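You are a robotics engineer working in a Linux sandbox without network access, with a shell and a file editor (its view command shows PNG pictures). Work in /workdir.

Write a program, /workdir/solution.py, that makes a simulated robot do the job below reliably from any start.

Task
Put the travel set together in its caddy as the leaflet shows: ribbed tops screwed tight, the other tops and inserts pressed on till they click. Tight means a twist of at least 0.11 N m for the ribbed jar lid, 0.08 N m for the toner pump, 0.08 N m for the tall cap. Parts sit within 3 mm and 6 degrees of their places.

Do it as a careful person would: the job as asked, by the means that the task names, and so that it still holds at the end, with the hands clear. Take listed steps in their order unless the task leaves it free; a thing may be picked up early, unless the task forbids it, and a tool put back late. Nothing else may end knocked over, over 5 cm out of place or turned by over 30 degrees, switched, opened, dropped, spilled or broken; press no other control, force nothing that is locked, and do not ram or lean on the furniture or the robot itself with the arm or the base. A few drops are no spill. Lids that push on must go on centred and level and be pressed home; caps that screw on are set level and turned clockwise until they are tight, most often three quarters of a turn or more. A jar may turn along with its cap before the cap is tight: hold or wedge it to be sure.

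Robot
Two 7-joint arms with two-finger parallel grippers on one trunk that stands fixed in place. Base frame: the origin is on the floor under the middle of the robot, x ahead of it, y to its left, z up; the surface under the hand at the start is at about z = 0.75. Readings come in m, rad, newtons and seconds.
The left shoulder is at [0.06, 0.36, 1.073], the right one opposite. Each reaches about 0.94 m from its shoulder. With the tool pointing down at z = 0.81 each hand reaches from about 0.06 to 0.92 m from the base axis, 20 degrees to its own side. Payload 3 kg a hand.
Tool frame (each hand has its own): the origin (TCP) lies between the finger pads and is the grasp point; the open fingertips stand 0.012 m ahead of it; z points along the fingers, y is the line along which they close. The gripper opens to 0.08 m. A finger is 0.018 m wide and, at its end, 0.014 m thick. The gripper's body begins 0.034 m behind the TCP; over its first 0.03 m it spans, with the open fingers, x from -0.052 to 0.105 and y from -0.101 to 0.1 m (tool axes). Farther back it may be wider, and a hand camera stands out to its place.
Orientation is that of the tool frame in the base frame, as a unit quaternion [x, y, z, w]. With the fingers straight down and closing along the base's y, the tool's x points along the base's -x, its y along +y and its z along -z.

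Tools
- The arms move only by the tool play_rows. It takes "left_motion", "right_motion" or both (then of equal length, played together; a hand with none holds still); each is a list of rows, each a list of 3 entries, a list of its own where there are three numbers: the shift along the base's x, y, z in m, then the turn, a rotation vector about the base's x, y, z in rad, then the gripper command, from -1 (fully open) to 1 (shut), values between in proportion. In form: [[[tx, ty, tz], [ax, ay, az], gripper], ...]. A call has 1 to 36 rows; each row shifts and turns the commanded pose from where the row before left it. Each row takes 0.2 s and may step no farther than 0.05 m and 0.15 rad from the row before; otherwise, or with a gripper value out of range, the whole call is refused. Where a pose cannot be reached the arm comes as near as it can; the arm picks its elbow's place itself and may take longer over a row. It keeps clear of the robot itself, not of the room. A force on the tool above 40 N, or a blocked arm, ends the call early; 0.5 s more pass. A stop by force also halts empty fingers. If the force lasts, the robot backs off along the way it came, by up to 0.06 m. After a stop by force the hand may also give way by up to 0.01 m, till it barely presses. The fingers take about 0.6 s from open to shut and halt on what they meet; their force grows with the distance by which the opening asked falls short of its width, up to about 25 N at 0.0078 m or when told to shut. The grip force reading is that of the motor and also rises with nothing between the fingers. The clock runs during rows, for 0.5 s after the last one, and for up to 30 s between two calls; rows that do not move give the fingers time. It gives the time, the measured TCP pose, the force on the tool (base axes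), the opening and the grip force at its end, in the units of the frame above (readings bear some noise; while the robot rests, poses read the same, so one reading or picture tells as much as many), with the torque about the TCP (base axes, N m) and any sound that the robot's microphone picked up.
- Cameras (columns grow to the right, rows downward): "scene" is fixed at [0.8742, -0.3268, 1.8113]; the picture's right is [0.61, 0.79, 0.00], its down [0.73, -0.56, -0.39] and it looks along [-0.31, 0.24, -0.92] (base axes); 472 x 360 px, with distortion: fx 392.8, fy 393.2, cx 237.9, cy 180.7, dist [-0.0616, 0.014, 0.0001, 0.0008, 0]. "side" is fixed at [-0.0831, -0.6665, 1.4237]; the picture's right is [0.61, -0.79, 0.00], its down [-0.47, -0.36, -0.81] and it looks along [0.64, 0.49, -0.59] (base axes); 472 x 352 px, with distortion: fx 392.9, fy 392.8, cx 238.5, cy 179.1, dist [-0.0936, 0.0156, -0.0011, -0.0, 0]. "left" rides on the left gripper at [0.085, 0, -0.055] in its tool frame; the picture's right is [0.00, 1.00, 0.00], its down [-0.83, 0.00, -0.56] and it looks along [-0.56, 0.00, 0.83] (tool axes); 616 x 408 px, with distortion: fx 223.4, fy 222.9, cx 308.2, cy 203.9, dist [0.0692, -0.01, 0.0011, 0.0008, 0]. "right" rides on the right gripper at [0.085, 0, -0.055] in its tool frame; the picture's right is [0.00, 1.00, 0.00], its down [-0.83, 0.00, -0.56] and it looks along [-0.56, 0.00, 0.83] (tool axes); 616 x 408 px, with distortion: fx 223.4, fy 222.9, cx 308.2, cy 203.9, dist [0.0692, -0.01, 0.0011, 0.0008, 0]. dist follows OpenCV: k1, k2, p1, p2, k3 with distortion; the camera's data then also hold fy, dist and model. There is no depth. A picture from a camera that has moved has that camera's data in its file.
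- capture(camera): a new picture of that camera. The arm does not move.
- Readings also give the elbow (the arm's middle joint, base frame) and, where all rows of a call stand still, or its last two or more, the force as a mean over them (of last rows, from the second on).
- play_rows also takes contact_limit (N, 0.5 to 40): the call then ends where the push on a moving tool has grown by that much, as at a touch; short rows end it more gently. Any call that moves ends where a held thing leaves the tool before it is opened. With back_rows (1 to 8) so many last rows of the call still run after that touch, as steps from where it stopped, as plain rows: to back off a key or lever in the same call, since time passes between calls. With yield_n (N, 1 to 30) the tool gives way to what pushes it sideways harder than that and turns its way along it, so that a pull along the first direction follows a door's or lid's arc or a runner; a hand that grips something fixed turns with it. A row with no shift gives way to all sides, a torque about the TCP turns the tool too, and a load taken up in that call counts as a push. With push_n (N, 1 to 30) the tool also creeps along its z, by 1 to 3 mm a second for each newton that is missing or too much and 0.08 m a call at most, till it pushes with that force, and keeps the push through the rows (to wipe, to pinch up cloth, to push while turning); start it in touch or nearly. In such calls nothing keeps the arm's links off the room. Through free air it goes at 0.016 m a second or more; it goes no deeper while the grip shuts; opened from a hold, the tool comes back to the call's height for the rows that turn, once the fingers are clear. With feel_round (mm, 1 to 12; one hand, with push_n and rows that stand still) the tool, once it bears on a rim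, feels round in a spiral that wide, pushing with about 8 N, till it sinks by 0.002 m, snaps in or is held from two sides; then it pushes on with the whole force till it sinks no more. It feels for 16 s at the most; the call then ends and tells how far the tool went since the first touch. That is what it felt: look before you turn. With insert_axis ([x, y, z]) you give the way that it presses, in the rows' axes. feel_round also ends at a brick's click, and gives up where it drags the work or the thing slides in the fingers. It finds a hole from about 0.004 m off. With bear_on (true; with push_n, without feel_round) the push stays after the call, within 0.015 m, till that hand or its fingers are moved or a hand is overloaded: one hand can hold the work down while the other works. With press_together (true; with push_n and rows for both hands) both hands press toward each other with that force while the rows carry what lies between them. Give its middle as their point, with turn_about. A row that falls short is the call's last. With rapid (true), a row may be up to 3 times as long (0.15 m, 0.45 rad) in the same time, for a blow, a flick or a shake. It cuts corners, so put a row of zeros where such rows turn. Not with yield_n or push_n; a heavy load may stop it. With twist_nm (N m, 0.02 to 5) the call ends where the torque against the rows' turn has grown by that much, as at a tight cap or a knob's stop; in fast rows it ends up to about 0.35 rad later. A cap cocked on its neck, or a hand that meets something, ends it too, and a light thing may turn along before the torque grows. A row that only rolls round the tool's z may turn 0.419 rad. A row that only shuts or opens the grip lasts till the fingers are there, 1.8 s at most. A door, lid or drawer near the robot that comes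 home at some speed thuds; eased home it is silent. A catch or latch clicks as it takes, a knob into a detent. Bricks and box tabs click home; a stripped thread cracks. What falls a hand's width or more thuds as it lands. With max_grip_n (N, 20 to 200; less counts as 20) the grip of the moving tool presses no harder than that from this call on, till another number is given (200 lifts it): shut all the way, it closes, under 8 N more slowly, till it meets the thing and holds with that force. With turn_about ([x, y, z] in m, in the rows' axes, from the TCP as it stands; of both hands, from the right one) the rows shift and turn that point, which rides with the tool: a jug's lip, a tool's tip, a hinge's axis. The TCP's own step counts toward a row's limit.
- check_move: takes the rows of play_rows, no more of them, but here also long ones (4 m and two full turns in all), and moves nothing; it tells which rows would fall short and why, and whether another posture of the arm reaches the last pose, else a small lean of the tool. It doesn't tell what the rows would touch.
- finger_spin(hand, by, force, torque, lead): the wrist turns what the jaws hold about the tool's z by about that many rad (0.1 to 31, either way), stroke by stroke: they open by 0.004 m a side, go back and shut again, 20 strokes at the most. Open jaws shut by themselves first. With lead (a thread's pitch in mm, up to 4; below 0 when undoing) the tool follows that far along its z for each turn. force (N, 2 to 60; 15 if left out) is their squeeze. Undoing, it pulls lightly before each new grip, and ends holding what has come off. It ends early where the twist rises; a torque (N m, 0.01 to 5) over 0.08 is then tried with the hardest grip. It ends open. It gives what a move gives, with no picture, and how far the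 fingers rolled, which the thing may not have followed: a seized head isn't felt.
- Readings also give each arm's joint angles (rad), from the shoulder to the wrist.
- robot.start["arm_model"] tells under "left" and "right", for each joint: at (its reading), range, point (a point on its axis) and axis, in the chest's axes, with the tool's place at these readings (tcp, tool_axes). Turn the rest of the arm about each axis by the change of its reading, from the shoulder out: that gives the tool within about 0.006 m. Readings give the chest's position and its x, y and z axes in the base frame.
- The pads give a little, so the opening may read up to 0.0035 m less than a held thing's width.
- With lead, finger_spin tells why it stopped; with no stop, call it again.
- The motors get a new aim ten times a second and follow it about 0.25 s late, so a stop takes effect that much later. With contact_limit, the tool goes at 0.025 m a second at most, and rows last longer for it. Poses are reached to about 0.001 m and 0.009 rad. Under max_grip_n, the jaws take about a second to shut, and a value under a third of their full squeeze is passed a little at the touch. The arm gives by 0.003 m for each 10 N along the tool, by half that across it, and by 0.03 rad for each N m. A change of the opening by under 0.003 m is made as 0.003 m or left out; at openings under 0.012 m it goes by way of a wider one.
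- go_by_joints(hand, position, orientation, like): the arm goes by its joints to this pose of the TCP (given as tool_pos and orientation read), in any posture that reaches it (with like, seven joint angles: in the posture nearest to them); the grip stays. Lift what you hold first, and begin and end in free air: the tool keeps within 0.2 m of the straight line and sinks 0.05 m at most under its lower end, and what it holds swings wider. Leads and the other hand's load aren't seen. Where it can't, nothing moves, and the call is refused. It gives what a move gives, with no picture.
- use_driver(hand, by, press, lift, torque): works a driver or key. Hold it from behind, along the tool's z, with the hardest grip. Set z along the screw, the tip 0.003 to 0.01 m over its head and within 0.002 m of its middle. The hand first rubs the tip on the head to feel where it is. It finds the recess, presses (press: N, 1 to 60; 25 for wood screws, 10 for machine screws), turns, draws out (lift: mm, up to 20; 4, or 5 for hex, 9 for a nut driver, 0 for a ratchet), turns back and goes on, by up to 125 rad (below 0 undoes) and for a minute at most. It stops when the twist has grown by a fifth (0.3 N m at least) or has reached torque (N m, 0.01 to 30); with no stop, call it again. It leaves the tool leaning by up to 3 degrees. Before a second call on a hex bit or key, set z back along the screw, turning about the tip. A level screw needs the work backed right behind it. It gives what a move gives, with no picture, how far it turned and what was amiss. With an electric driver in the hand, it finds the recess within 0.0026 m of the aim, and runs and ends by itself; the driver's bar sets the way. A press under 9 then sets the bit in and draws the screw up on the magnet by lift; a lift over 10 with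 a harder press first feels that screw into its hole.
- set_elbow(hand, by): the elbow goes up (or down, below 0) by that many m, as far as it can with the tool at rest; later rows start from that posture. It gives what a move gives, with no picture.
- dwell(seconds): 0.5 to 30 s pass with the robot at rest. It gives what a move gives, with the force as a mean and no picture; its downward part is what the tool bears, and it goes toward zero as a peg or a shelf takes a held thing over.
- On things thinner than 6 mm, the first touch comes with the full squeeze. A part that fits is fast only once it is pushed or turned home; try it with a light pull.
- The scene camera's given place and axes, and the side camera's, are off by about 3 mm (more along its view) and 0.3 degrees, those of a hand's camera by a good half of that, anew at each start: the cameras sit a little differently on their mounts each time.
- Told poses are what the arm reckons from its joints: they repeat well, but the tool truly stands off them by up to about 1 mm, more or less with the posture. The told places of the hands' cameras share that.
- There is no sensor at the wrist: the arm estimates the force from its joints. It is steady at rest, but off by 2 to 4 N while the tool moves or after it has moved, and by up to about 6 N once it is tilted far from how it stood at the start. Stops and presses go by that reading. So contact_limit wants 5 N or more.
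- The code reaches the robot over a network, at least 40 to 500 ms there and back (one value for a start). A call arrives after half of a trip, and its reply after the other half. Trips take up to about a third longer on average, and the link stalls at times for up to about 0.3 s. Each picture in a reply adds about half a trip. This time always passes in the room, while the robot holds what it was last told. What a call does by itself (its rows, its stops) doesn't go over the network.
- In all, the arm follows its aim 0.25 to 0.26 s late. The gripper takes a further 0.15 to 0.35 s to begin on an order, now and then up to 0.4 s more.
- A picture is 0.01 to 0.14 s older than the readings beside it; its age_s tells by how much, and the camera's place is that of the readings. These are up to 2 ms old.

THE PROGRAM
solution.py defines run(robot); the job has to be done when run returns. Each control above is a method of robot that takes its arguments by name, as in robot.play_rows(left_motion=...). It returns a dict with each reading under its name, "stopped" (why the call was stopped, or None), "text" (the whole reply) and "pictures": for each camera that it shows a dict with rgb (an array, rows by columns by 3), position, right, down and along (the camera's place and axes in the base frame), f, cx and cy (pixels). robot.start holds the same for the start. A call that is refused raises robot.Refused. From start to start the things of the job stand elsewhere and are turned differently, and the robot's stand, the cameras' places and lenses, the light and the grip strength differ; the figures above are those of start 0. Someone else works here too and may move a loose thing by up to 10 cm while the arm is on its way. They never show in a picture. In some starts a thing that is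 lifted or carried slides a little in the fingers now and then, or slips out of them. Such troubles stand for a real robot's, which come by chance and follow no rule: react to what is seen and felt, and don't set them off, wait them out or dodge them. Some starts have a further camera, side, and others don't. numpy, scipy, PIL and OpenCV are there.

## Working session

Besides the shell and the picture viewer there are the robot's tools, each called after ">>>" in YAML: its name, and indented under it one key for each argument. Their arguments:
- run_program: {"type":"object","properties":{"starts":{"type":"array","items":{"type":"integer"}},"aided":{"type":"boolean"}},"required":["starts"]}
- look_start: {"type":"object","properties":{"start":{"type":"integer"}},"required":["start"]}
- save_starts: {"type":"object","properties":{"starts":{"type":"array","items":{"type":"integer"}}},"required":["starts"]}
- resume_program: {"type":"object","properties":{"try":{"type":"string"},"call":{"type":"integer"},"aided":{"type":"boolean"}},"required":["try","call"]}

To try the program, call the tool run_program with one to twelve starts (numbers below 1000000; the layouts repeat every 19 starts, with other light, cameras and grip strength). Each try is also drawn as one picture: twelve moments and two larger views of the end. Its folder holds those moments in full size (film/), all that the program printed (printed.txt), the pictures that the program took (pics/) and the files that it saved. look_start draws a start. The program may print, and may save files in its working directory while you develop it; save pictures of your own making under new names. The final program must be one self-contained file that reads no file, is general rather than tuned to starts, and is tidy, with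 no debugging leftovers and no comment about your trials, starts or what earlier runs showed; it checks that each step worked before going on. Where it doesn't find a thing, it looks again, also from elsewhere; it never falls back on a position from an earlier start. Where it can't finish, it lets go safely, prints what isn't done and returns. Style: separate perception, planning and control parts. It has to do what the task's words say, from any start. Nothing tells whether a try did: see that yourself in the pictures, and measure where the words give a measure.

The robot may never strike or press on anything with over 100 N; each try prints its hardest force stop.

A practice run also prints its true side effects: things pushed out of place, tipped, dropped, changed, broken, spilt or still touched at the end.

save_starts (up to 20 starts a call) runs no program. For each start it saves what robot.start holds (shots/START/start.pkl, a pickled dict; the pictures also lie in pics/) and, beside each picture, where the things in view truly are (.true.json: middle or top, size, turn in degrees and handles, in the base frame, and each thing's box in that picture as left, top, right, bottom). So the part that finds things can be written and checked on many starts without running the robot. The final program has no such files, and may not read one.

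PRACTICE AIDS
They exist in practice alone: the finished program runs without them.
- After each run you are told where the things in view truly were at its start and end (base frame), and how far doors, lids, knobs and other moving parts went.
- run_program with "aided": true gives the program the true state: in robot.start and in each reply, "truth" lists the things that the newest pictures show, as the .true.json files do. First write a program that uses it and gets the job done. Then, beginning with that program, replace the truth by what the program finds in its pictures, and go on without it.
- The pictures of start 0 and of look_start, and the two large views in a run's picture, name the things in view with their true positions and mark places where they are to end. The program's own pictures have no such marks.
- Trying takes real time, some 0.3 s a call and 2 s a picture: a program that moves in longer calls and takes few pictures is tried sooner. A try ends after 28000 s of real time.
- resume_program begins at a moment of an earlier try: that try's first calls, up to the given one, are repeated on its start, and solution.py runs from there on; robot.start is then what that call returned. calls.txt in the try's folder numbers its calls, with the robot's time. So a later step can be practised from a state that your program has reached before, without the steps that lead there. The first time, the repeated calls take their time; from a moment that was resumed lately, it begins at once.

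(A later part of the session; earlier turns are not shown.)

```bash
cd /workdir && cat src/c1*.py src/c2*.py src/c3*.py
```

```text
# ======================================================================================================================
# Perception
# ======================================================================================================================

CAMERA_MOUNT = pose(turn([0, -0.5972, 0]) @ turn([0, 0, np.pi / 2]), [0.085, 0, -0.055])


class View:
    """One picture of a hand's camera, with the pose of the tool and the shape and grip pose of what it held."""

    def __init__(self, picture, hand, opening, mount=CAMERA_MOUNT, load=None):
        self.rgb = picture["rgb"]
        self.hand, self.opening, self.load = hand, opening, load
        u, _, v = np.linalg.svd(np.array([picture["right"], picture["down"], picture["along"]], float).T)
        self.tool = pose(u @ v, picture["position"]) @ inverse(CAMERA_MOUNT)
        self.mount = mount
        self.focal = np.array([picture["f"], picture.get("fy", picture["f"])])
        self.centre = np.array([picture["cx"], picture["cy"]])
        self.distortion = np.array(picture.get("dist", np.zeros(5)), float)
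        self.gain = np.ones(3, np.float32)

    @cached_property
    def image(self):
        return self.rgb.astype(np.float32)

    @cached_property
    def tones(self):
        """Redness, blueness and brightness of each pixel, on a logarithmic scale."""
        logs = cv2.log(cv2.GaussianBlur(self.image, (3, 3), 0.6) * self.gain + 8)
        return cv2.transform(logs, np.array([[1, -1, 0], [0, -1, 1], [1 / 3, 1 / 3, 1 / 3]]))

    @property
    def camera(self):
        return self.tool @ self.mount

    @property
    def eye(self):
        return self.camera[:3, 3]

    def recalibrate(self, mount, gain):
        self.mount, self.gain = mount, gain
        self.__dict__.pop("tones", None)

    def from_tool(self):
        """The same picture with the tool's frame as its world, for looking at the hand and what it holds."""
        view = copy.copy(self)
        view.tool, view.load = np.eye(4), None
        return view

    def pixels(self, local):
        """Pixels of points given in the camera's frame; points far outside the view come out far outside, too."""
        depth = np.maximum(local[..., 2], 1e-3)
        x, y = local[..., 0] / depth, local[..., 1] / depth
        k1, k2, p1, p2, k3 = self.distortion
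        r2 = np.minimum(x * x + y * y, 3.0)
        radial = 1 + r2 * (k1 + r2 * (k2 + r2 * k3))
        bent = [x * radial + 2 * p1 * x * y + p2 * (r2 + 2 * x * x), y * radial + p1 * (r2 + 2 * y * y) + 2 * p2 * x * y]
        return np.clip(np.stack(bent, -1) * self.focal + self.centre, -3e3, 3e3)

    def project(self, points):
        return self.pixels(apply(inverse(self.camera), points))

    def rays(self, pixels):
        matrix = np.array([[self.focal[0], 0, self.centre[0]], [0, self.focal[1], self.centre[1]], [0, 0, 1]])
        flat = cv2.undistortPointsIter(np.asarray(pixels, float).reshape(-1, 1, 2), matrix, self.distortion, None, None,
                                       (cv2.TERM_CRITERIA_COUNT, 20, 0)).reshape(-1, 2)
        return unit(np.c_[flat, np.ones(len(flat))] @ self.camera[:3, :3].T)

    def framed(self, pixels, border=3):
        rows, columns = self.rgb.shape[:2]
        u, v = pixels[..., 0], pixels[..., 1]
        return (u > border) & (u < columns - border) & (v > border + 3) & (v < rows - border)


def sample(image, pixels):
    """The image's values at the pixels, interpolated."""
    flat = pixels.reshape(-1, 2).astype(np.float32)
    spare = -len(flat) % 256
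    grid = np.vstack([flat, np.zeros((spare + 256 * (len(flat) == 0), 2), np.float32)]).reshape(-1, 256, 2)
    values = cv2.remap(image, grid, None, cv2.INTER_LINEAR, borderMode=cv2.BORDER_REPLICATE)
    return values.reshape((-1,) + image.shape[2:])[:len(flat)].reshape(pixels.shape[:-1] + image.shape[2:])


def edge_profiles(image, pixels, normals, reach):
    """Offsets along the normals, the pixels there, and the relative contrast of an edge at each."""
    offsets = np.arange(-reach - 1, reach + 1.01, 0.5)
    lines = pixels[:, None] + offsets[:, None] * normals[:, None]
    aside = (normals[:, ::-1] * [1, -1])[:, None]
    values = (sample(image, lines - aside) + sample(image, lines) + sample(image, lines + aside)) / 3
    slope = values[:, 4:] + values[:, 3:-1] - values[:, 1:-3] - values[:, :-4]
    scale = values.mean(1, keepdims=True)
    scale = 0.5 * scale + 0.5 * scale.mean(2, keepdims=True) + 12
    return offsets[2:-2], lines[:, 2:-2], np.sqrt(((slope / scale) ** 2).mean(2)) / 3


def edge_peaks(offsets, contrast):
    """The contrast where it has a local peak (else 0), and the peaks' offsets to a fraction of a pixel."""
    left, middle, right = contrast[:, :-2], contrast[:, 1:-1], contrast[:, 2:]
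    peak = (middle >= left) & (middle > right)
    shift = 0.25 * (right - left) / np.maximum(2 * middle - left - right, 1e-6)
    return np.where(peak, middle, 0), offsets[1:-1] + np.where(peak, shift, 0)




@dataclass
class Fit:
    """A fitted pose, the share of the expected edges that were found there, and the number of edge points in view."""

    pose: np.ndarray
    support: float = 0.0
    points: int = 0
    spread: np.ndarray = None
    fill: float = 0.0
    worth: float = 0.0


def behind_fingers(view, points, margin=1.5 * MM):
    """Which points the view's own gripper hides, or the part in it."""
    to_tool = inverse(view.tool)
    eye, local = view.mount[:3, 3], apply(to_tool, points)
    boxes = gripper_boxes(view.opening)[:7] + margin * np.array([-1, 1])[:, None]
    with np.errstate(divide="ignore", invalid="ignore"):
        crossings = (boxes[None] - eye) / (local - eye)[:, None, None]
    enter, leave = crossings.min(2).max(2), crossings.max(2).min(2)
    hidden = ((enter < leave) & (leave > 0) & (enter < 1)).any(1)
    if view.load:
        shape, back = view.load[0], inverse(view.load[1])
        hidden |= shape.hides(apply(back, local), apply(back, eye), 2 * margin)
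    return hidden


def in_sight(view, points, others=(), margin=1.0 * MM):
    """Which points are in the picture and hidden neither by the gripper nor by the other (shape, pose) pairs."""
    seen = view.framed(view.project(points)) & ~behind_fingers(view, points)
    if seen.any():
        middle = points[seen].mean(0)
        size, way = np.linalg.norm(points[seen] - middle, axis=1).max(), view.eye - middle
        for shape, T in others:
            offset = apply(T, shape.middle) - middle
            if np.linalg.norm(offset - np.clip(offset @ way / (way @ way), 0, 1) * way) < size + shape.reach:
                back = inverse(T)
                seen[seen] = ~shape.hides(apply(back, points[seen]), apply(back, view.eye), margin, skip=2 * margin + MM)
    return seen


def visible_edges(shape, T, view, others):
    places, tangents, _, outline = shape.edges(apply(inverse(T), view.eye))
    seen = in_sight(view, apply(T, places), others) if others is not None else slice(None)
    return places[seen], tangents[seen], outline[seen]


def match_edges(view, points, tangents, reach):
    """For points on edges of a model: how far off the picture's edge is, its contrast, and how the distance changes
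    as the points move (pixels per m), with the length in pixels that each point stands for."""
    pixels = view.project(points)
    slopes = (view.project(points[:, None] + 1e-4 * np.eye(3)) - pixels[:, None]) / 1e-4
    along = np.einsum("ni,nij->nj", tangents, slopes)
    across = unit(along)[:, ::-1] * [1, -1]
    offsets, _, contrast = edge_profiles(view.image, pixels, across, reach)
    peaks, at = edge_peaks(offsets, contrast)
    best = (np.minimum(peaks, 0.25) * np.exp(-(at / reach) ** 2)).argmax(1)[:, None]
    gap, contrast = np.take_along_axis(at, best, 1)[:, 0], np.take_along_axis(peaks, best, 1)[:, 0]
    return gap, contrast, np.einsum("nij,nj->ni", slopes, across), np.linalg.norm(along, axis=1)


def stiffness(shift, tilt, axes=np.eye(3)):
    """How firmly a fit is tied to its prior pose, given the expected errors along and about the axes."""
    frame = np.kron(np.eye(2), axes)
    return frame @ np.diag(1 / np.r_[np.ones(3) * shift, np.ones(3) * tilt] ** 2) @ frame.T


def fit_pose(shape, prior, views, tie, others=(), reaches=(6, 4, 3, 2, 2), start=None, pivot=None):
    """Moves a shape until its edges lie on those in the pictures. The tie holds its pivot (its foot) near the prior."""
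    T = prior if start is None else start
    pivot = np.zeros(3) if pivot is None else pivot
    for step, reach in enumerate(reaches):
        if step % 3 == 0:
            edges = [(view, *visible_edges(shape, T, view, others)[:2]) for view in views]
            edges = [edge for edge in edges if len(edge[1]) > 5]
            if not edges:
                return Fit(T)
        centre, rows = apply(T, pivot), []
        for view, places, tangents in edges:
            points = apply(T, places)
            gap, contrast, slope, length = match_edges(view, points, tangents @ T[:3, :3].T, reach)
            rows.append(np.c_[gap, contrast, np.minimum(length * shape.spacing / 4, 1), slope, np.cross(points - centre, slope)])
        rows = np.vstack(rows)
        gap, found, share, J = rows[:, 0], np.clip(rows[:, 1] / 0.05 - 0.3, 0, 1), rows[:, 2], rows[:, 3:]
        error = np.r_[apply(prior, pivot) - centre, rotvec_of(prior[:3, :3] @ T[:3, :3].T)]
        move, scale = np.zeros(6), 0.3 * reach
        for _ in range(4):
            weights = share * found / (1 + ((gap - J @ move) / scale) ** 2) ** 2 / (2 * scale) ** 2
            information = (J.T * weights) @ J + tie
            move = np.linalg.solve(information, (J.T * weights) @ gap + tie @ error)
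        T = shifted(turned_about(T, move[3:], centre), move[:3])
    close = np.exp(-0.5 * ((gap - J @ move) / 0.8) ** 2)
    return Fit(T, float((share * found * close).sum() / share.sum()), len(gap), np.sqrt(np.diag(np.linalg.inv(information))))


class PadEdges:
    """The straight edges of the two finger pads that the hand's own camera sees, in the tool frame."""

    spacing = 1.0 * MM
    SIZE = (7.5, -4.7, 10.5, 2.0, 10.1, 8.92, -6.2)

    def __init__(self, opening):
        side, rear, tip, inner, outer, link, far = self.SIZE
        lines = [((side, inner, tip), (side, outer, tip)), ((side, outer, tip), (side, outer, rear)),
                 ((side, link, rear), (-side, link, rear)), ((-side, link, far), (-side, inner, far))]
        places, tangents = [], []
        for (a, b), mirror in itertools.product(np.array(lines) * MM + [0, opening / 2, 0], ([1, 1, 1], [1, -1, 1])):
            places.append(np.linspace(a, b, 12)[2:-2] * mirror)
            tangents.append(np.tile(unit(b - a) * mirror, (8, 1)))
        self.places, self.tangents = np.vstack(places), np.vstack(tangents)

    def edges(self, _eye):
        return self.places, self.tangents, None, np.ones(len(self.places), bool)


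def find_mount(views):
    """Where a camera truly sits on its gripper, from pictures with equally open fingers; and how well they fit."""
    view = views[0].from_tool()
    view.image, view.mount = np.mean([v.image for v in views], 0), CAMERA_MOUNT
    tie, pads = stiffness(3 * MM, [0.002, 0.002, 0.004], CAMERA_MOUNT[:3, :3]), PadEdges(view.opening)
    fits = [fit_pose(pads, np.eye(4), [view], tie, None, (7, 5, 4, 3, 2, 2, 1.5), pose(None, shift), view.eye)
            for shift in [np.zeros(3), *(3 * MM * CAMERA_MOUNT[:3, :2].T), *(-3 * MM * CAMERA_MOUNT[:3, :2].T)]]
    best = max(fits, key=lambda fit: fit.support)
    return inverse(best.pose) @ CAMERA_MOUNT, best.support


MAT_COLOUR = np.array([88.0, 102.0, 105.0])
STRAY = 0.05


def colour_gain(views):
    """The factors that bring a camera's colours to those of the table of materials, judged by the mat."""
    colours = np.vstack([cv2.blur(view.rgb, (3, 3))[20:260:4, ::4].reshape(-1, 3) for view in views]).astype(float)
    r, g, b = np.log(colours + 4).T
    wood = np.median(g[(r - g > 0.25) & (g - b > 0.6)])
    mat = (b - r > 0.03) & (b - r < 0.5) & (g - r > 0.03) & (np.abs(b - g) < 0.2) & (np.abs(g - wood) < 0.35)
    return (MAT_COLOUR / np.median(colours[mat], 0)).astype(np.float32)


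def likeness(tones, material):
    """The density of the material's tones at each pixel's tone."""
    total = 0
    for cloud in np.array(MATERIALS[material]) / 100:
        (a, b, c), spread = cloud[6:], cloud[3:6]
        whiten = np.linalg.inv(np.linalg.cholesky(np.array([[1, a, b], [a, 1, c], [b, c, 1]]) * np.outer(spread, spread)))
        squares = cv2.transform(tones, np.c_[whiten, -whiten @ cloud[:3]]) ** 2
        fall = 1 + cv2.transform(squares, np.full((1, 3), 0.2))
        total = total + np.float32(0.07 * np.linalg.det(whiten) / len(MATERIALS[material])) / (fall * fall) ** 2
    return total


def raster(area, cell, border=0.0):
    """A grid of places that covers a convex polygon and a border round it, and which of them lie in the polygon."""
    low, high = area.min(0) - border, area.max(0) + border
    grid = np.dstack(np.meshgrid(*map(np.arange, low, high, [cell, cell]), indexing="ij"))
    corners = np.round((area - low) / cell).astype(np.int32)[:, ::-1]
    return grid, cv2.fillConvexPoly(np.zeros(grid.shape[:2], np.uint8), corners, 1) > 0


def around(point, reach, bounds=None):
    """A rectangle round a point, as far as it is within the bounds (a convex polygon)."""
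    area = np.asarray(point)[:2] + np.array([[-1, -1], [1, -1], [1, 1], [-1, 1]]) * reach
    if bounds is not None:
        size, common = cv2.intersectConvexConvex(area.astype(np.float32), bounds.astype(np.float32))
        return common[:, 0].astype(float) if size > 0 else area
    return area


def by_rays(view, test):
    """A test of the camera's rays, made on a coarse grid and spread over the whole picture."""
    rows, columns = view.rgb.shape[:2]
    grid = np.dstack(np.meshgrid(np.arange(4, columns, 8), np.arange(4, rows, 8)))
    passed = test(view.rays(grid)).reshape(grid.shape[:2]).astype(np.float32)
    return cv2.resize(passed, (columns, rows), interpolation=cv2.INTER_NEAREST)


def view_depth(view):
    """How far each pixel sees: not at all on the gripper and at the picture's border, else far."""
    depth = 9 * by_rays(view, lambda rays: ~behind_fingers(view, view.eye + rays))
    depth[:4] = depth[-1] = depth[:, 0] = depth[:, -1] = 0
    return depth


def looks_onto(view, table):
    """1 for the pixels whose rays meet the table top, else 0."""
    sides = np.roll(table, -1, 0) - table

    def test(rays):
        offsets = (view.eye + rays * (TABLE - view.eye[2]) / np.minimum(rays[:, 2:], -1e-3))[:, None, :2] - table
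        turns = sides[:, 0] * offsets[..., 1] - sides[:, 1] * offsets[..., 0]
        return (turns > 0).all(1) | (turns < 0).all(1)
    return by_rays(view, test)


def find_table(views):
    """The outline of the wooden table top, as far as the pictures show it."""
    grid, _ = raster(around([0.55, 0], np.array([0.6, 0.9])), 6 * MM)
    places, total = np.dstack([grid, np.full(grid.shape[:2], TABLE)]), 0
    for view in views:
        seen = in_sight(view, places.reshape(-1, 3)).reshape(grid.shape[:2])
        total = total + seen * np.where(likeness(sample(view.tones, view.project(places)), "wood") > 10 * STRAY, 1, -0.3)
    wood = cv2.morphologyEx((total > 0).astype(np.uint8), cv2.MORPH_OPEN, np.ones((5, 5)))
    return cv2.approxPolyDP(cv2.convexHull(grid[wood > 0].astype(np.float32)), 4 * MM, True)[:, 0].astype(float)


class Evidence:
    """What some pictures say about where a thing is, beyond what the table and the known things explain."""

    def __init__(self, views, table, ground=("wood", "mat")):
        self.views = views
        self.ground = [STRAY + sum(likeness(view.tones, material) for material in ground) for view in views]
        self.depth = [view_depth(view) for view in views]
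        self.unclaimed = [looks_onto(view, table).astype(np.float32) for view in views]

    def explain(self, shape, T):
        """Takes a known thing into account: it claims the pixels that look like it and hides what is behind it."""
        cloud = apply(T, shape.cloud)
        for view, ground, depth, unclaimed in zip(self.views, self.ground, self.depth, self.unclaimed):
            ahead = (cloud - view.eye) @ view.camera[:3, 2] > 10 * MM
            if ahead.sum() < 3:
                continue
            outline = cv2.convexHull(np.round(view.project(cloud[ahead])).astype(np.int32))
            inside = cv2.dilate(cv2.fillConvexPoly(np.zeros(depth.shape, np.uint8), outline, 1), np.ones((3, 3))) > 0
            if inside.any():
                own = sum(likeness(view.tones[inside][None], material)[0] for material, _ in shape.paint)
                unclaimed[inside] *= 3 * own < ground[inside]
                away = np.linalg.norm(apply(T, shape.heart) - view.eye) + max(0.0, 2 * (shape.reach - 50 * MM))
                depth[inside] = np.minimum(depth[inside], away + 0.5 * shape.half_width)

    def votes(self, shape):
        """For each view and material of the shape: from -1 (ground) to 1 (that material) for each pixel.

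        Stray colours say nothing against a mat, since things stand on it."""
        found = [np.array([likeness(view.tones, material) for material, _ in shape.paint]) for view in self.views]
        if shape is SHAPES["mat"]:
            found = [own + STRAY for own in found]
        return [np.minimum((own - ground) / (own + ground), unclaimed)
                for own, ground, unclaimed in zip(found, self.ground, self.unclaimed)]

    def lookup(self, k, points):
        """The pixels of points in view k, whether they are in sight, and the unit vectors to its eye."""
        view, depth = self.views[k], self.depth[k]
        pixels = (view.project(points) + 0.5).astype(np.int32)
        u, v = np.clip(pixels[..., 0], 0, depth.shape[1] - 1), np.clip(pixels[..., 1], 0, depth.shape[0] - 1)
        sight = view.eye - points
        away = np.sqrt(np.einsum("...i,...i", sight, sight))
        return u, v, away < depth[v, u], sight / away[..., None]

    def score(self, shape, votes, R, hearts, swell=1.0):
        """For poses given by axes and hearts: the votes summed over the outline's area, and that area in sight.

        Both are means over the views, in units of the shape's mean outline area."""
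        points, normals, areas, coats = shape.sparse_skin
        turns = R.transpose(0, 2, 1)
        points, normals = hearts[:, None] + swell * (points - shape.heart) @ turns, normals @ turns
        total, seen = 0, 0
        for k, vote in enumerate(votes):
            u, v, visible, sight = self.lookup(k, points)
            weights = np.maximum(np.einsum("npi,npi->np", normals, sight), 0) * visible * areas
            total, seen = total + (weights * vote[coats, v, u]).sum(1), seen + weights.sum(1)
        scale = 4 * swell ** 2 / areas.sum() / len(votes)
        return total * scale, seen * scale

    def spots(self, shape, votes, area, heights, count):
        """How strongly and where the shape's colours gather within the area (a convex polygon), the best first."""
        cell = max(4 * MM, shape.half_width / 12)
        grid, within = raster(area, cell, 2 * shape.half_width)
        size = 2 * int(0.7 * shape.half_width / cell) + 1
        best = np.full(grid.shape[:2], -1.0)
        for height in heights:
            total, seen = 0, 0
            for k, vote in enumerate(votes):
                u, v, visible, _ = self.lookup(k, np.dstack([grid, np.full(grid.shape[:2], height)]))
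                total, seen = total + vote[:, v, u].max(0) * visible, seen + visible
            mean = total / (seen + 0.25 * len(votes))
            best = np.maximum(best, cv2.blur(mean, (size, size)) - np.maximum(cv2.blur(mean, (3 * size, 3 * size)) + 0.2, 0))
        found, best = [], np.where(within, best, -2)
        while not found or (len(found) < count and best.max() > max(found[0][0] - 0.7, -0.4)):
            peak = np.unravel_index(best.argmax(), best.shape)
            found.append((best[peak], grid[peak]))
            best[np.linalg.norm(grid - grid[peak], axis=2) < 1.5 * shape.half_width] = -2
        return found


def resting_heights(shape, R):
    """How high the shape's heart is above its lowest point, for each of the axes R."""
    return -(R[:, 2] @ (shape.cloud - shape.heart).T).min(1)


def climb(evidence, shape, votes, R, places, floors, tumbling, random):
    """Improves poses by trial and error, keeping ever fewer of them. Each rests on a floor between those two heights."""
    places = np.c_[places, np.full(len(places), np.mean(floors))]
    twists = [0.25, 0.25, 0.35] if tumbling else [0, 0, 0.15]
    for keep, trials, reach in ((60, 6, 1.0), (16, 12, 1.0), (10, 14, 0.7), (6, 16, 0.5), (5, 20, 0.3), (4, 20, 0.2), (4, 20, 0.1)):
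        n = min(keep, len(R))
        noise = random.normal(size=(n, trials, 6)) * reach * (np.arange(trials) > 0)[:, None]
        R = turn((noise[..., 3:] * twists).reshape(-1, 3)) @ np.repeat(R[:n], trials, 0)
        places = (places[:n, None] + noise[..., :3] * [0.3 * shape.half_width, 0.3 * shape.half_width, 4 * MM]).reshape(-1, 3)
        places[:, 2] = np.clip(places[:, 2], *floors)
        scores = evidence.score(shape, votes, R, places + np.outer(resting_heights(shape, R), UP))[0].reshape(n, trials)
        chosen = (np.arange(n) * trials + scores.argmax(1))[np.argsort(-scores.max(1))]
        R, places = R[chosen], places[chosen]
    hearts = places + np.outer(resting_heights(shape, R), UP)
    return [pose(axes, heart - axes @ shape.heart) for axes, heart in zip(R, hearts)]
```

```bash
cd /workdir && cat src/c4*.py src/c5*.py src/c6*.py
```

```text
LOOSE_ORDER = ("square jar", "toner bottle", "jar lid", "talc shaker", "roller bottle", "tall cap", "talc cap", "cream refill",
               "brush handle", "brush head", "lip balm", "toner pump", "sifter", "balm cap", "pump button", "roller ball",
               "ball holder", "wide cover", "narrow cover")
CREDIBLE, CONVINCING, PLAIN = 1.1, 1.4, 2.0
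LOW, HIGH = (TABLE, MAT), (TABLE + 20 * MM, TABLE + 23 * MM)  # floors: the table or a mat, and the top of the caddy
CADDY_YAWS = np.arange(8) * np.pi / 8
LEAFLET_LEAN = 31 * DEG
STAND_ON_MAT = pose(None, [88 * MM, 101 * MM, 6 * MM])
PUMP_IN_STAND = pose(None, [0, 0, 3.5 * MM])


def tilt_of(T):
    return angle_between(T[:3, 2], UP)


def lies(T):
    return abs(T[2, 2]) < 0.7


def upright(T, pivot=np.zeros(3)):
    return turned_about(T, swing(T[:3, 2], UP), apply(T, pivot))


def flipped(shape, T):
    return turned_about(T, np.pi * T[:3, 0], apply(T, shape.heart))


def aligned(shape, T, like):
    """The pose turned about the shape's own axis to be as like the other as its symmetry allows."""
    R = T[:3, :3].T @ like[:3, :3]
    angle = np.arctan2(R[1, 0] - R[0, 1], R[0, 0] + R[1, 1])
    return T @ pose(turn((angle - shape.square * wrapped(angle, np.pi / 2)) * UP))


def apart(shape, A, B):
    """How far the shape's two ends are from each other's places at two poses."""
    ends = [np.zeros(3), 2 * shape.middle]
    return float(np.linalg.norm(apply(A, ends) - apply(B, ends), axis=1).max())


def attitudes(shape):
    """A spread of the ways in which a loose part may lean, lie or stand on its head."""
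    slender = shape.height > 4 * shape.half_width
    tilts = [(15, 4), (60, 6), (90, 20 if slender else 10), (180, shape.height < 3 * shape.half_width)]
    spins = [0, 45 * DEG] if shape.square else [0]
    return [turn(way * UP) @ turn([0, tilt * DEG, 0]) @ turn(spin * UP) for tilt, count in tilts
            for way in np.arange(count) * 2 * np.pi / max(count, 1) for spin in spins[:2 if tilt < 30 else 1]]


def floor_under(points, slabs, margin=0.0):
    """The height of the table under each point, or of one of the flat things on it, taken larger by the margin."""
    floor = np.full(np.shape(points)[:-1], TABLE)
    for shape, T in slabs:
        (slab, *wells), local = shape.lathes, apply(inverse(T), points)[..., :2]
        top = np.where((np.abs(local) < slab.core + slab.radius + margin).all(-1), shape.height, 0)
        for well in wells:
            top[np.linalg.norm(np.maximum(np.abs(local - well.centre) - well.core, 0), axis=-1) < well.profile[-1, 0] - margin] = WELL_FLOOR
        floor = np.maximum(floor, TABLE + top)
    return floor


def unrest(shape, T, slabs):
    """How far a pose would have a thing sink into what it rests on, or float above it."""
    cloud = apply(T, shape.cloud)
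    sunk = (floor_under(cloud, slabs, -4 * MM) - cloud[:, 2]).max()
    afloat = (cloud[:, 2] - floor_under(cloud, slabs, 4 * MM)).min()
    return max(sunk - 2 * MM, afloat - 2 * MM, 0.0)


def coverage(evidence, shape, T):
    """From 1 where the pictures show the shape's colours at that pose to -1 where they show ground; 0 if it is hidden."""
    (total,), (seen,) = evidence.score(shape, evidence.votes(shape), T[None, :3, :3], apply(T, shape.heart)[None])
    return float(total / max(seen, 0.5))


def judged(evidence, shape, votes, fit):
    """Adds how well the colours fill the fit's outline and stop there, and what the fit is worth in all."""
    R, heart = fit.pose[None, :3, :3], apply(fit.pose, shape.heart)[None]
    (total,), (seen,) = evidence.score(shape, votes, R, heart)
    (wide_total,), (wide_seen,) = evidence.score(shape, votes, R, heart, 1.5)
    beyond = (wide_total - total) / max(wide_seen - seen, 0.1)
    fit.fill = float(total / max(seen, 0.1) - max(beyond + 0.2, 0))
    fit.worth = fit.fill * min(seen, 1.3) ** 0.5 + 1.5 * fit.support
    return fit


def candidates(evidence, shape, votes, spots, floors, axes, tumbling, random):
    """The few distinct poses near the spots that cover the shape's colours best."""
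    places, axes = map(np.array, zip(*itertools.product(spots, axes)))
    found = []
    for T in climb(evidence, shape, votes, axes, places, floors, tumbling, random):
        marks = apply(T, [np.zeros(3), 2 * shape.middle, [shape.radius * shape.square, 0, 0]])
        if all(np.abs(marks - other).max() > 0.25 * shape.half_width for _, other in found):
            found.append((T, marks))
    return [T for T, _ in found[:4]]


def find_standing(shape, evidence, area, yaws, random, lean=0.0):
    """Finds a large thing that stands on the table at about one of the yaws."""
    votes = evidence.votes(shape)
    axes = [turn(yaw * UP) @ turn([0, lean, 0]) for yaw in yaws]
    spots = [spot for _, spot in evidence.spots(shape, votes, area, [TABLE + shape.heart[2] * np.cos(lean)], 3)]
    spots += [spots[0] + 0.3 * shape.half_width * level(way * np.pi / 2)[:2] for way in range(4)]
    poses = [raised(T, TABLE - T[2, 3]) for T in candidates(evidence, shape, votes, spots, LOW, axes, False, random)]
    if shape is SHAPES["caddy"]:
        poses += [T @ pose(turn(np.pi * UP)) for T in poses]
    tie = stiffness([10 * MM, 10 * MM, 0.5 * MM], [0.001, 0.001, 0.1])
    fits = [judged(evidence, shape, votes, fit_pose(shape, T, evidence.views, tie, (), (14, 10, 7, 5, 3, 2))) for T in poses]
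    return max(fits, key=lambda fit: fit.worth, default=None)


def settled(shape, T, slabs):
    """The nearest pose in which a shape stands or lies flat; if that is about on the floor under it, then right on it."""
    up, heart = T[2, :3], apply(T, shape.heart)
    side = level(heading(up) - shape.square * wrapped(heading(up), np.pi / 2))
    T = turned_about(T, swing(T[:3, :3] @ max(UP, -UP, side, key=lambda way: way @ up), UP), heart)
    rise = floor_under(heart, slabs) + resting_heights(shape, T[None, :3, :3])[0] - heart[2]
    return raised(T, rise * (abs(rise) < 5 * MM))


def fit_loose(shape, T, views, others, slabs, reaches=(5, 4, 3, 3, 2, 2)):
    """Fits a loose part. One that all but stands or lies flat is taken to do so, unless a mat's edge may tilt it."""
    fit = fit_pose(shape, T, views, stiffness(4 * MM, 0.2), others, reaches, pivot=shape.heart)
    flat = settled(shape, fit.pose, slabs)
    if turn_between(flat, fit.pose) < 14 * DEG:
        tie, cloud = stiffness([3 * MM, 3 * MM, 0.5 * MM], [0.002, 0.002, 0.1]), apply(flat, shape.sparse_cloud)
        flat_fit = fit_pose(shape, flat, views, tie, others, (3, 2, 2), pivot=shape.heart)
        even = floor_under(cloud, slabs, 2 * MM).max() == floor_under(cloud, slabs, -2 * MM).min()
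        if flat_fit.support > fit.support - (0.12 if even or turn_between(flat, fit.pose) < 5 * DEG else 0.02):
            return flat_fit
    return fit


def openness(shape, T, views, others, end):
    """How open a cap looks at its foot (0) or its top (1): above 0 if open, below if shut, 0 if out of sight.

    A bore is darker than its rim and than the wall. The open end of a clear cap lets more of the table shine through."""
    ring, found = np.array([level(angle * DEG) for angle in range(0, 360, 30)]), []
    for view in views:
        sight = unit(apply(inverse(T), view.eye) - shape.middle)
        disc = np.vstack([0.25 * ring, 0.55 * ring]) * shape.bore + end * shape.height * UP
        rim = ring * (shape.bore + shape.radius) / 2 + end * shape.height * UP
        wall = [shape.radius * level(heading(sight) + aside) + height * shape.height * UP
                for aside in np.linspace(-0.6, 0.6, 7) for height in (0.35, 0.5, 0.65)]
        if (2 * end - 1) * sight[2] > 0.35 and in_sight(view, apply(T, np.vstack([disc, wall])), others).mean() > 0.9:
            disc, rim, wall = (np.median(sample(view.tones, view.project(apply(T, points))), 0) for points in (disc, rim, wall))
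            clear = shape.paint[0][0] == "haze"
            found.append((wall - disc) @ [0, 3, 1] - 0.2 if clear else (rim + 0.5 * wall - 1.5 * disc)[2] - 0.55)
    return float(np.mean(found)) if found else 0.0


def find_loose(name, evidence, area, floors, others, slabs, random):
    """Finds a part that stands, leans or lies within the area, on a floor between those two heights."""
    shape = SHAPES[name]
    votes = evidence.votes(shape)

    def rated(T):
        fit = judged(evidence, shape, votes, fit_loose(shape, T, evidence.views, others, slabs))
        fit.worth -= unrest(shape, fit.pose, slabs) / (10 * MM) + 0.2 * (tilt_of(fit.pose) > 105 * DEG)
        return fit

    spins = [turn(spin * DEG * UP) for spin in ([0, 30, 60] if shape.square else [0])]
    fits, heights = [], floors[0] + np.array([shape.heart[2], shape.half_width])
    for rank, (strength, spot) in enumerate(evidence.spots(shape, votes, area, heights, 12)):
        best = max([fit.worth for fit in fits], default=0)
        if best > CONVINCING and (rank > 2 or strength < 0.1):
            break
        here = [rated(T) for T in candidates(evidence, shape, votes, [spot], floors, spins, False, random)[:2]]
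        if max(fit.worth for fit in here) < PLAIN:
            here += [rated(T) for T in candidates(evidence, shape, votes, [spot], floors, attitudes(shape), True, random)[:3]]
        fits += here
    best = max(fits, key=lambda fit: fit.worth)
    if tilt_of(best.pose) > 45 * DEG:
        return max(best, rated(flipped(shape, best.pose)), key=lambda fit: fit.worth)
    return best


def bare_ground(views, table, mats):
    """Points of the table top and its mats, each with the radius of the empty ground round it."""
    cell = 5 * MM
    grid, within = raster(table, cell, 3 * cell)
    places, total = np.dstack([grid, np.full(grid.shape[:2], (TABLE + MAT) / 2)]), 0
    for view in views:
        tones = sample(view.tones, view.project(places))
        seen = in_sight(view, places.reshape(-1, 3)).reshape(grid.shape[:2])
        total = total + seen * np.where(likeness(tones, "wood") + likeness(tones, "mat") > 4 * STRAY, 1, -0.7)
    empty = (total > 0) | (floor_under(places, mats) > TABLE)
    empty = cv2.morphologyEx(empty.astype(np.uint8), cv2.MORPH_CLOSE, np.ones((3, 3)))
    inland = cv2.distanceTransform(within.astype(np.uint8), cv2.DIST_L2, 5) * cell - 0.025
    radii = np.minimum(cv2.distanceTransform(empty, cv2.DIST_L2, 5) * cell, inland)
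    return places[::3, ::3].reshape(-1, 3), radii[::3, ::3].ravel()


class Scene:
    """What is known about the things on the table."""

    def __init__(self):
        self.poses = {}
        self.placed = []
        self.doubtful = []
        self.missing = {}
        self.oriented = set()
        self.table = self.bare = None

    @property
    def mats(self):
        return [(SHAPES[name], self.poses[name]) for name in ("left mat", "right mat") if name in self.poses]

    @property
    def slabs(self):
        """The flat things on which a part may come to rest."""
        return [*self.mats, (SHAPES["caddy"], self.poses["caddy"])]

    @property
    def loose(self):
        return [name for name in self.poses if name in STEPS and name not in self.placed]

    def put(self, name, T):
        """Notes where a part is. The ball always counts as upright."""
        self.poses[name] = pose(None, apply(T, SHAPES[name].middle) - SHAPES[name].middle) if name == "roller ball" else rigid(T)
        self.missing.pop(name, None)

    def lose(self, name, place):
        """Notes that a part has to be looked for round a place."""
        self.poses.pop(name, None)
        self.oriented.discard(name)
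        self.placed = [part for part in self.placed if part != name]
        self.missing[name] = place

    def carry(self, names, T):
        """Moves things together, so that the first of them gets that pose."""
        motion = T @ inverse(self.poses[names[0]])
        self.poses.update({name: rigid(motion @ self.poses[name]) for name in names})

    def things(self, ignore=()):
        """The shapes and poses of all that rises above the mats."""
        return [(SHAPES[name], T) for name, T in self.poses.items() if name not in ignore and not name.endswith("mat")]

    def obstacles(self, ignore=()):
        """Points on the things; the basket counts as taller for its handles and wares."""
        clouds = [apply(T, shape.sparse_cloud * [1, 1, 1.25 if shape is SHAPES["basket"] else 1]) for shape, T in self.things(ignore)]
        return np.vstack([np.zeros((0, 3)), *clouds])

    def seat(self, name):
        """Where a part belongs, going by the nearest of its carriers that is in place."""
        onto, (x, y) = STEPS[name].onto, WELLS.get(name, (0, 0))
        base = self.poses[onto] if onto == "caddy" or onto in self.placed else self.seat(onto)
        return base @ pose(None, [x * MM, y * MM, STEPS[name].seat])

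    def socket(self, name, kind):
        """The pose of a part in its "seat", or of the pump as it hangs in its "stand" or loose in the bottle's "neck"."""
        if kind == "stand":
            return self.poses["pump stand"] @ PUMP_IN_STAND
        return raised(self.seat(name), (kind == "neck") * STEPS[name].travel)

    def on_seat(self, name):
        return name in self.poses and apart(SHAPES[name], self.poses[name], self.seat(name)) < 2.5 * MM

    def on_socket(self, name):
        """Whether a part is on its seat, or about as high above it as its catch or its thread begins."""
        heights = np.linspace(0, STEPS[name].travel, 4) if name in self.poses else ()
        return any(apart(SHAPES[name], self.poses[name], raised(self.seat(name), height)) < 3 * MM for height in heights)

    def depth(self, name, kind):
        """How far the foot of a part in its socket is below the socket's rim."""
        holders = ("pump stand",) if kind == "stand" else ("caddy", *self.stack(name))
        return max(self.poses[part][2, 3] + SHAPES[part].height for part in holders) - self.socket(name, kind)[2, 3]

    def stack(self, name):
        """The parts that are in place in the well where this one belongs, the lowest first."""
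        return tuple(part for part in self.placed if carriers(part)[-1] == carriers(name)[-1])

    def loose_near(self, places, but):
        """The loose parts near any of the places, those first that are the most in a hand's way."""
        gaps = {}
        for name in set(self.loose) - {but}:
            cloud = apply(self.poses[name], SHAPES[name].sparse_cloud)
            distances = np.linalg.norm(cloud[:, None, :2] - np.array(places)[:, :2], axis=2).min(1)
            if distances.min() < 0.13:
                gaps[name] = (distances - 2 * (cloud[:, 2] - TABLE)).min()
        return sorted(gaps, key=gaps.get)

    def free_spots(self, name, shun):
        """A few flat, empty spots with their costs: the more room round them and the nearer to the part, the better."""
        reach, (points, radii) = SHAPES[name].reach, self.bare
        flat = floor_under(points, self.mats, reach + 6 * MM) == floor_under(points, self.mats, -reach - 6 * MM)
        points = points[flat & (radii > reach + 6 * MM)]
        points[:, 2] = floor_under(points, self.mats)
        gaps = cKDTree(self.obstacles((name,))[:, :2]).query(points[:, :2])[0] - reach
        origin = self.poses.get(name, self.poses["caddy"])[:3, 3]
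        costs = 2 * np.linalg.norm(points - origin, axis=1) + 0.03 / np.clip(gaps, MM, 0.12)
        from_mats = np.min([np.abs(apply(inverse(mat), points)[:, :2]).max(1) for _, mat in self.mats], axis=0)
        costs[(gaps < 12 * MM) | (from_mats > 0.3) | (points[:, 0] > self.poses["leaflet"][0, 3])] = np.inf
        for place in shun:
            costs[np.linalg.norm(points[:, :2] - place[:2], axis=1) < 0.14 + reach] = np.inf
        spots = []
        while len(spots) < 12 and np.isfinite(costs).any():
            spots.append((costs.min(), points[costs.argmin()]))
            costs[np.linalg.norm(points - spots[-1][1], axis=1) < 0.06] = np.inf
        return spots




class Observer:
    """Keeps the scene up to date from the pictures of the hands' cameras."""

    CLOSE = (9, 7, 5, 3, 2, 2)

    def __init__(self, scene):
        self.scene, self.random = scene, np.random.default_rng(0)

    def evidence(self, views, ignore=()):
        evidence = Evidence(views, self.scene.table)
        for shape, T in self.scene.things(ignore):
            evidence.explain(shape, T)
        return evidence

    def find_fixtures(self, views):
        """Finds the table, the two mats, what stands behind them and the caddy between them; tells if all were seen."""
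        scene, askew = self.scene, [-0.2, 0, 0.2]
        scene.table = find_table(views)
        evidence = Evidence(views, scene.table, ("wood",))
        fits = {name: find_standing(SHAPES[name], evidence, around([0.5, side], np.array([0.35, 0.3])), askew, self.random)
                for name, side in (("left mat", 0.3), ("right mat", -0.4))}
        middle = (fits["left mat"].pose[:2, 3] + fits["right mat"].pose[:2, 3]) / 2
        evidence = Evidence(views, scene.table)
        for name, area, yaws, lean in (("basket", around(middle + [0.325, -0.25], np.array([0.125, 0.25])), askew, 0),
                                       ("leaflet", around(middle + [0.275, 0.2], np.array([0.125, 0.3])), askew, LEAFLET_LEAN),
                                       ("caddy", around(middle, 0.2), CADDY_YAWS, 0)):
            fits[name] = find_standing(SHAPES[name], evidence, area, yaws, self.random, lean)
            evidence.explain(SHAPES[name], fits[name].pose)
        fits["pump stand"] = fit_pose(SHAPES["pump stand"], fits["left mat"].pose @ STAND_ON_MAT, views,
                                      stiffness([3 * MM, 3 * MM, MM], 0.002))
        scene.poses.update({name: fit.pose for name, fit in fits.items()})
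        scene.bare = bare_ground(views, scene.table, scene.mats)
        return all(fits[name].worth > 0.6 for name in ("left mat", "right mat", "leaflet", "caddy"))

    def find_caddy(self, views):
        """Finds the caddy after it has been moved, and tells whether it was seen."""
        names = ("caddy", *self.scene.placed)
        area = around(self.scene.poses["caddy"][:3, 3], 0.15)
        fit = find_standing(SHAPES["caddy"], self.evidence(views, names), area, CADDY_YAWS, self.random)
        if fit.worth > 0.6:
            self.scene.carry(names, fit.pose)
        return fit.worth > 0.6

    def find_part(self, name, evidence, centre, reach):
        """The best fit for a loose part round a point: on the table, or else on top of the caddy."""
        scene = self.scene
        others, top = scene.things((name,)), apply(scene.poses["caddy"], np.c_[around([0, 0], np.array([0.105, 0.068])), np.zeros(4)])
        fits = [find_loose(name, evidence, around(centre, reach, scene.table), LOW, others, scene.slabs, self.random)]
        if fits[0].worth < CONVINCING and floor_under(centre, scene.slabs, reach) > HIGH[0]:
            fits.append(find_loose(name, evidence, around(centre, reach, top[:, :2]), HIGH, others, scene.slabs, self.random))
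        return max(fits, key=lambda fit: fit.worth)

    def find_parts(self, names, views, centre, reach):
        """Looks for loose parts round a point. Those that are not seen for sure count as missing."""
        scene, evidence = self.scene, self.evidence(views, names)
        for name in names:
            scene.lose(name, scene.missing.get(name, centre))
        for name in sorted(names, key=LOOSE_ORDER.index):
            fit = self.find_part(name, evidence, centre, reach)
            if fit.worth > CREDIBLE:
                scene.put(name, fit.pose)
                evidence.explain(SHAPES[name], fit.pose)

    def confirm(self, name, views):
        """Measures a loose part closely, and tells whether the newest picture still shows it."""
        scene, shape = self.scene, SHAPES[name]
        evidence, others, before = self.evidence(views, (name,)), scene.things((name,)), scene.poses[name]
        heart = apply(before, shape.heart)
        fit = judged(evidence, shape, evidence.votes(shape), fit_loose(shape, before, views, others, scene.slabs, self.CLOSE))
        if fit.worth < PLAIN:
            afresh = self.find_part(name, evidence, heart, 0.03)
            fit = afresh if afresh.worth > fit.worth + 0.15 else fit
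        if fit.worth < CREDIBLE or coverage(self.evidence(views[-1:], (name,)), shape, fit.pose) < -0.3:
            scene.lose(name, heart)
            return False
        reversed_cap = shape.bore and fit.pose[:3, 2] @ before[:3, 2] < -0.7
        scene.put(name, aligned(shape, flipped(shape, fit.pose) if reversed_cap else fit.pose, before))
        if shape.bore and not lies(fit.pose):
            self.orient(name, views)
        return True

    def orient(self, name, views):
        """Turns the pose of a cap end for end if its top looks more open than its foot."""
        shape, T = SHAPES[name], self.scene.poses[name]
        foot, top = (openness(shape, T, views, self.scene.things((name,)), end) for end in (0, 1))
        self.scene.put(name, flipped(shape, T) if top > foot else T)
        self.scene.oriented.add(name)

    def check_neighbours(self, views, but=None):
        """Notes the loose parts near the camera as missing if their places are seen to be empty."""
        evidence = self.evidence(views[-1:])
        for name in set(self.scene.loose) - {but}:
            heart = apply(self.scene.poses[name], SHAPES[name].heart)
            if np.linalg.norm(heart - views[-1].eye) < 0.3 and coverage(evidence, SHAPES[name], self.scene.poses[name]) < -0.7:
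                self.scene.lose(name, heart)

    def follow(self, names, shape, prior, views, others, play):
        """Measures an upright thing that is about so near its prior pose, and moves those that ride on it along.

        Tells whether it was seen."""
        tie = stiffness([play, play, 0.7 * MM], [0.001, 0.001, 0.1])
        fits = [fit_pose(shape, prior, views, tie, others, reaches) for reaches in (self.CLOSE, self.CLOSE[3:])]
        fit = max(fits, key=lambda fit: fit.support - 0.05 * apart(shape, fit.pose, prior) / play)
        seen = fit.support > 0.33 and fit.points > 20 and apart(shape, fit.pose, prior) < 4 * play
        if seen:
            self.scene.carry(names, fit.pose)
        return seen

    def follow_fixture(self, name, riders, floor, views):
        T = upright(self.scene.poses[name])
        return self.follow((name, *riders), SHAPES[name], raised(T, floor - T[2, 3]), views, self.scene.things((name,)), 3 * MM)

    def follow_caddy(self, views):
        return self.follow_fixture("caddy", self.scene.placed, TABLE, views)

    def follow_socket(self, name, kind, views):
        """Measures where the socket of a part is now, and tells whether it was seen."""
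        scene, stack = self.scene, self.scene.stack(name)
        if kind == "stand":
            return self.follow_fixture("pump stand", (), MAT, views)
        caddy_seen = self.follow_caddy(views)
        if not (stack and caddy_seen):
            return caddy_seen
        prior = pose(upright(scene.poses[stack[0]])[:3, :3], scene.seat(stack[0])[:3, 3])
        if self.follow(stack, stacked(stack), prior, views, scene.things(stack), 1.2 * MM):
            return True
        scene.carry(stack, prior)
        return coverage(self.evidence(views, ("caddy", *stack)), SHAPES[stack[0]], prior) > 0.2

    def grip_seen(self, name, held, view):
        """The pose of a held part in the tool frame. It may have slid, or swung about the line between the pads."""
        shape, close_up, bare = SHAPES[name], view.from_tool(), copy.copy(view)
        bare.load = None
        evidence = self.evidence([bare])
        votes, down = evidence.votes(shape), -view.tool[2, :3] * [1, 0, 1]

        def rated(T, swing):
            tie = stiffness([2 * MM, 0.2 * MM, 3 * MM], [0.003, swing, 0.003])
            fit = fit_pose(shape, T, [close_up], tie, (), (12, *self.CLOSE), pivot=inverse(T)[:3, 3])
            fit.pose = view.tool @ fit.pose
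            return judged(evidence, shape, votes, fit)

        best = rated(held, 0.003)
        swings = [0] if name == "roller ball" else range(-75, 76, 15)
        fits = [rated(pose(turn([0, angle * DEG, 0]), slide * down) @ held, 0.15) for angle in swings for slide in (0, 7 * MM)]
        other = max(fits, key=lambda fit: fit.worth)
        if other.worth > best.worth + 0.2 and apart(shape, other.pose, view.tool @ held) > 4 * MM:
            best = other
        seen = inverse(view.tool) @ best.pose
        return seen if best.support > 0.3 and apart(shape, seen, held) > 2 * MM else held

    def measure_seated(self, name, views):
        """Measures a part that has been put on its seat. If it is not seen there, it counts as missing."""
        scene, shape = self.scene, SHAPES[name]
        scene.put(name, scene.seat(name))
        self.follow_socket(name, "seat", views)
        seat = scene.seat(name)
        fit = fit_pose(shape, seat, views, stiffness(2 * MM, [0.05, 0.05, 0.1]), scene.things((name,)), self.CLOSE)
        if fit.support + 0.3 * coverage(self.evidence(views, carriers(name)), shape, fit.pose) > 0.4:
            scene.put(name, fit.pose)
        else:
            scene.lose(name, seat[:3, 3])
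```

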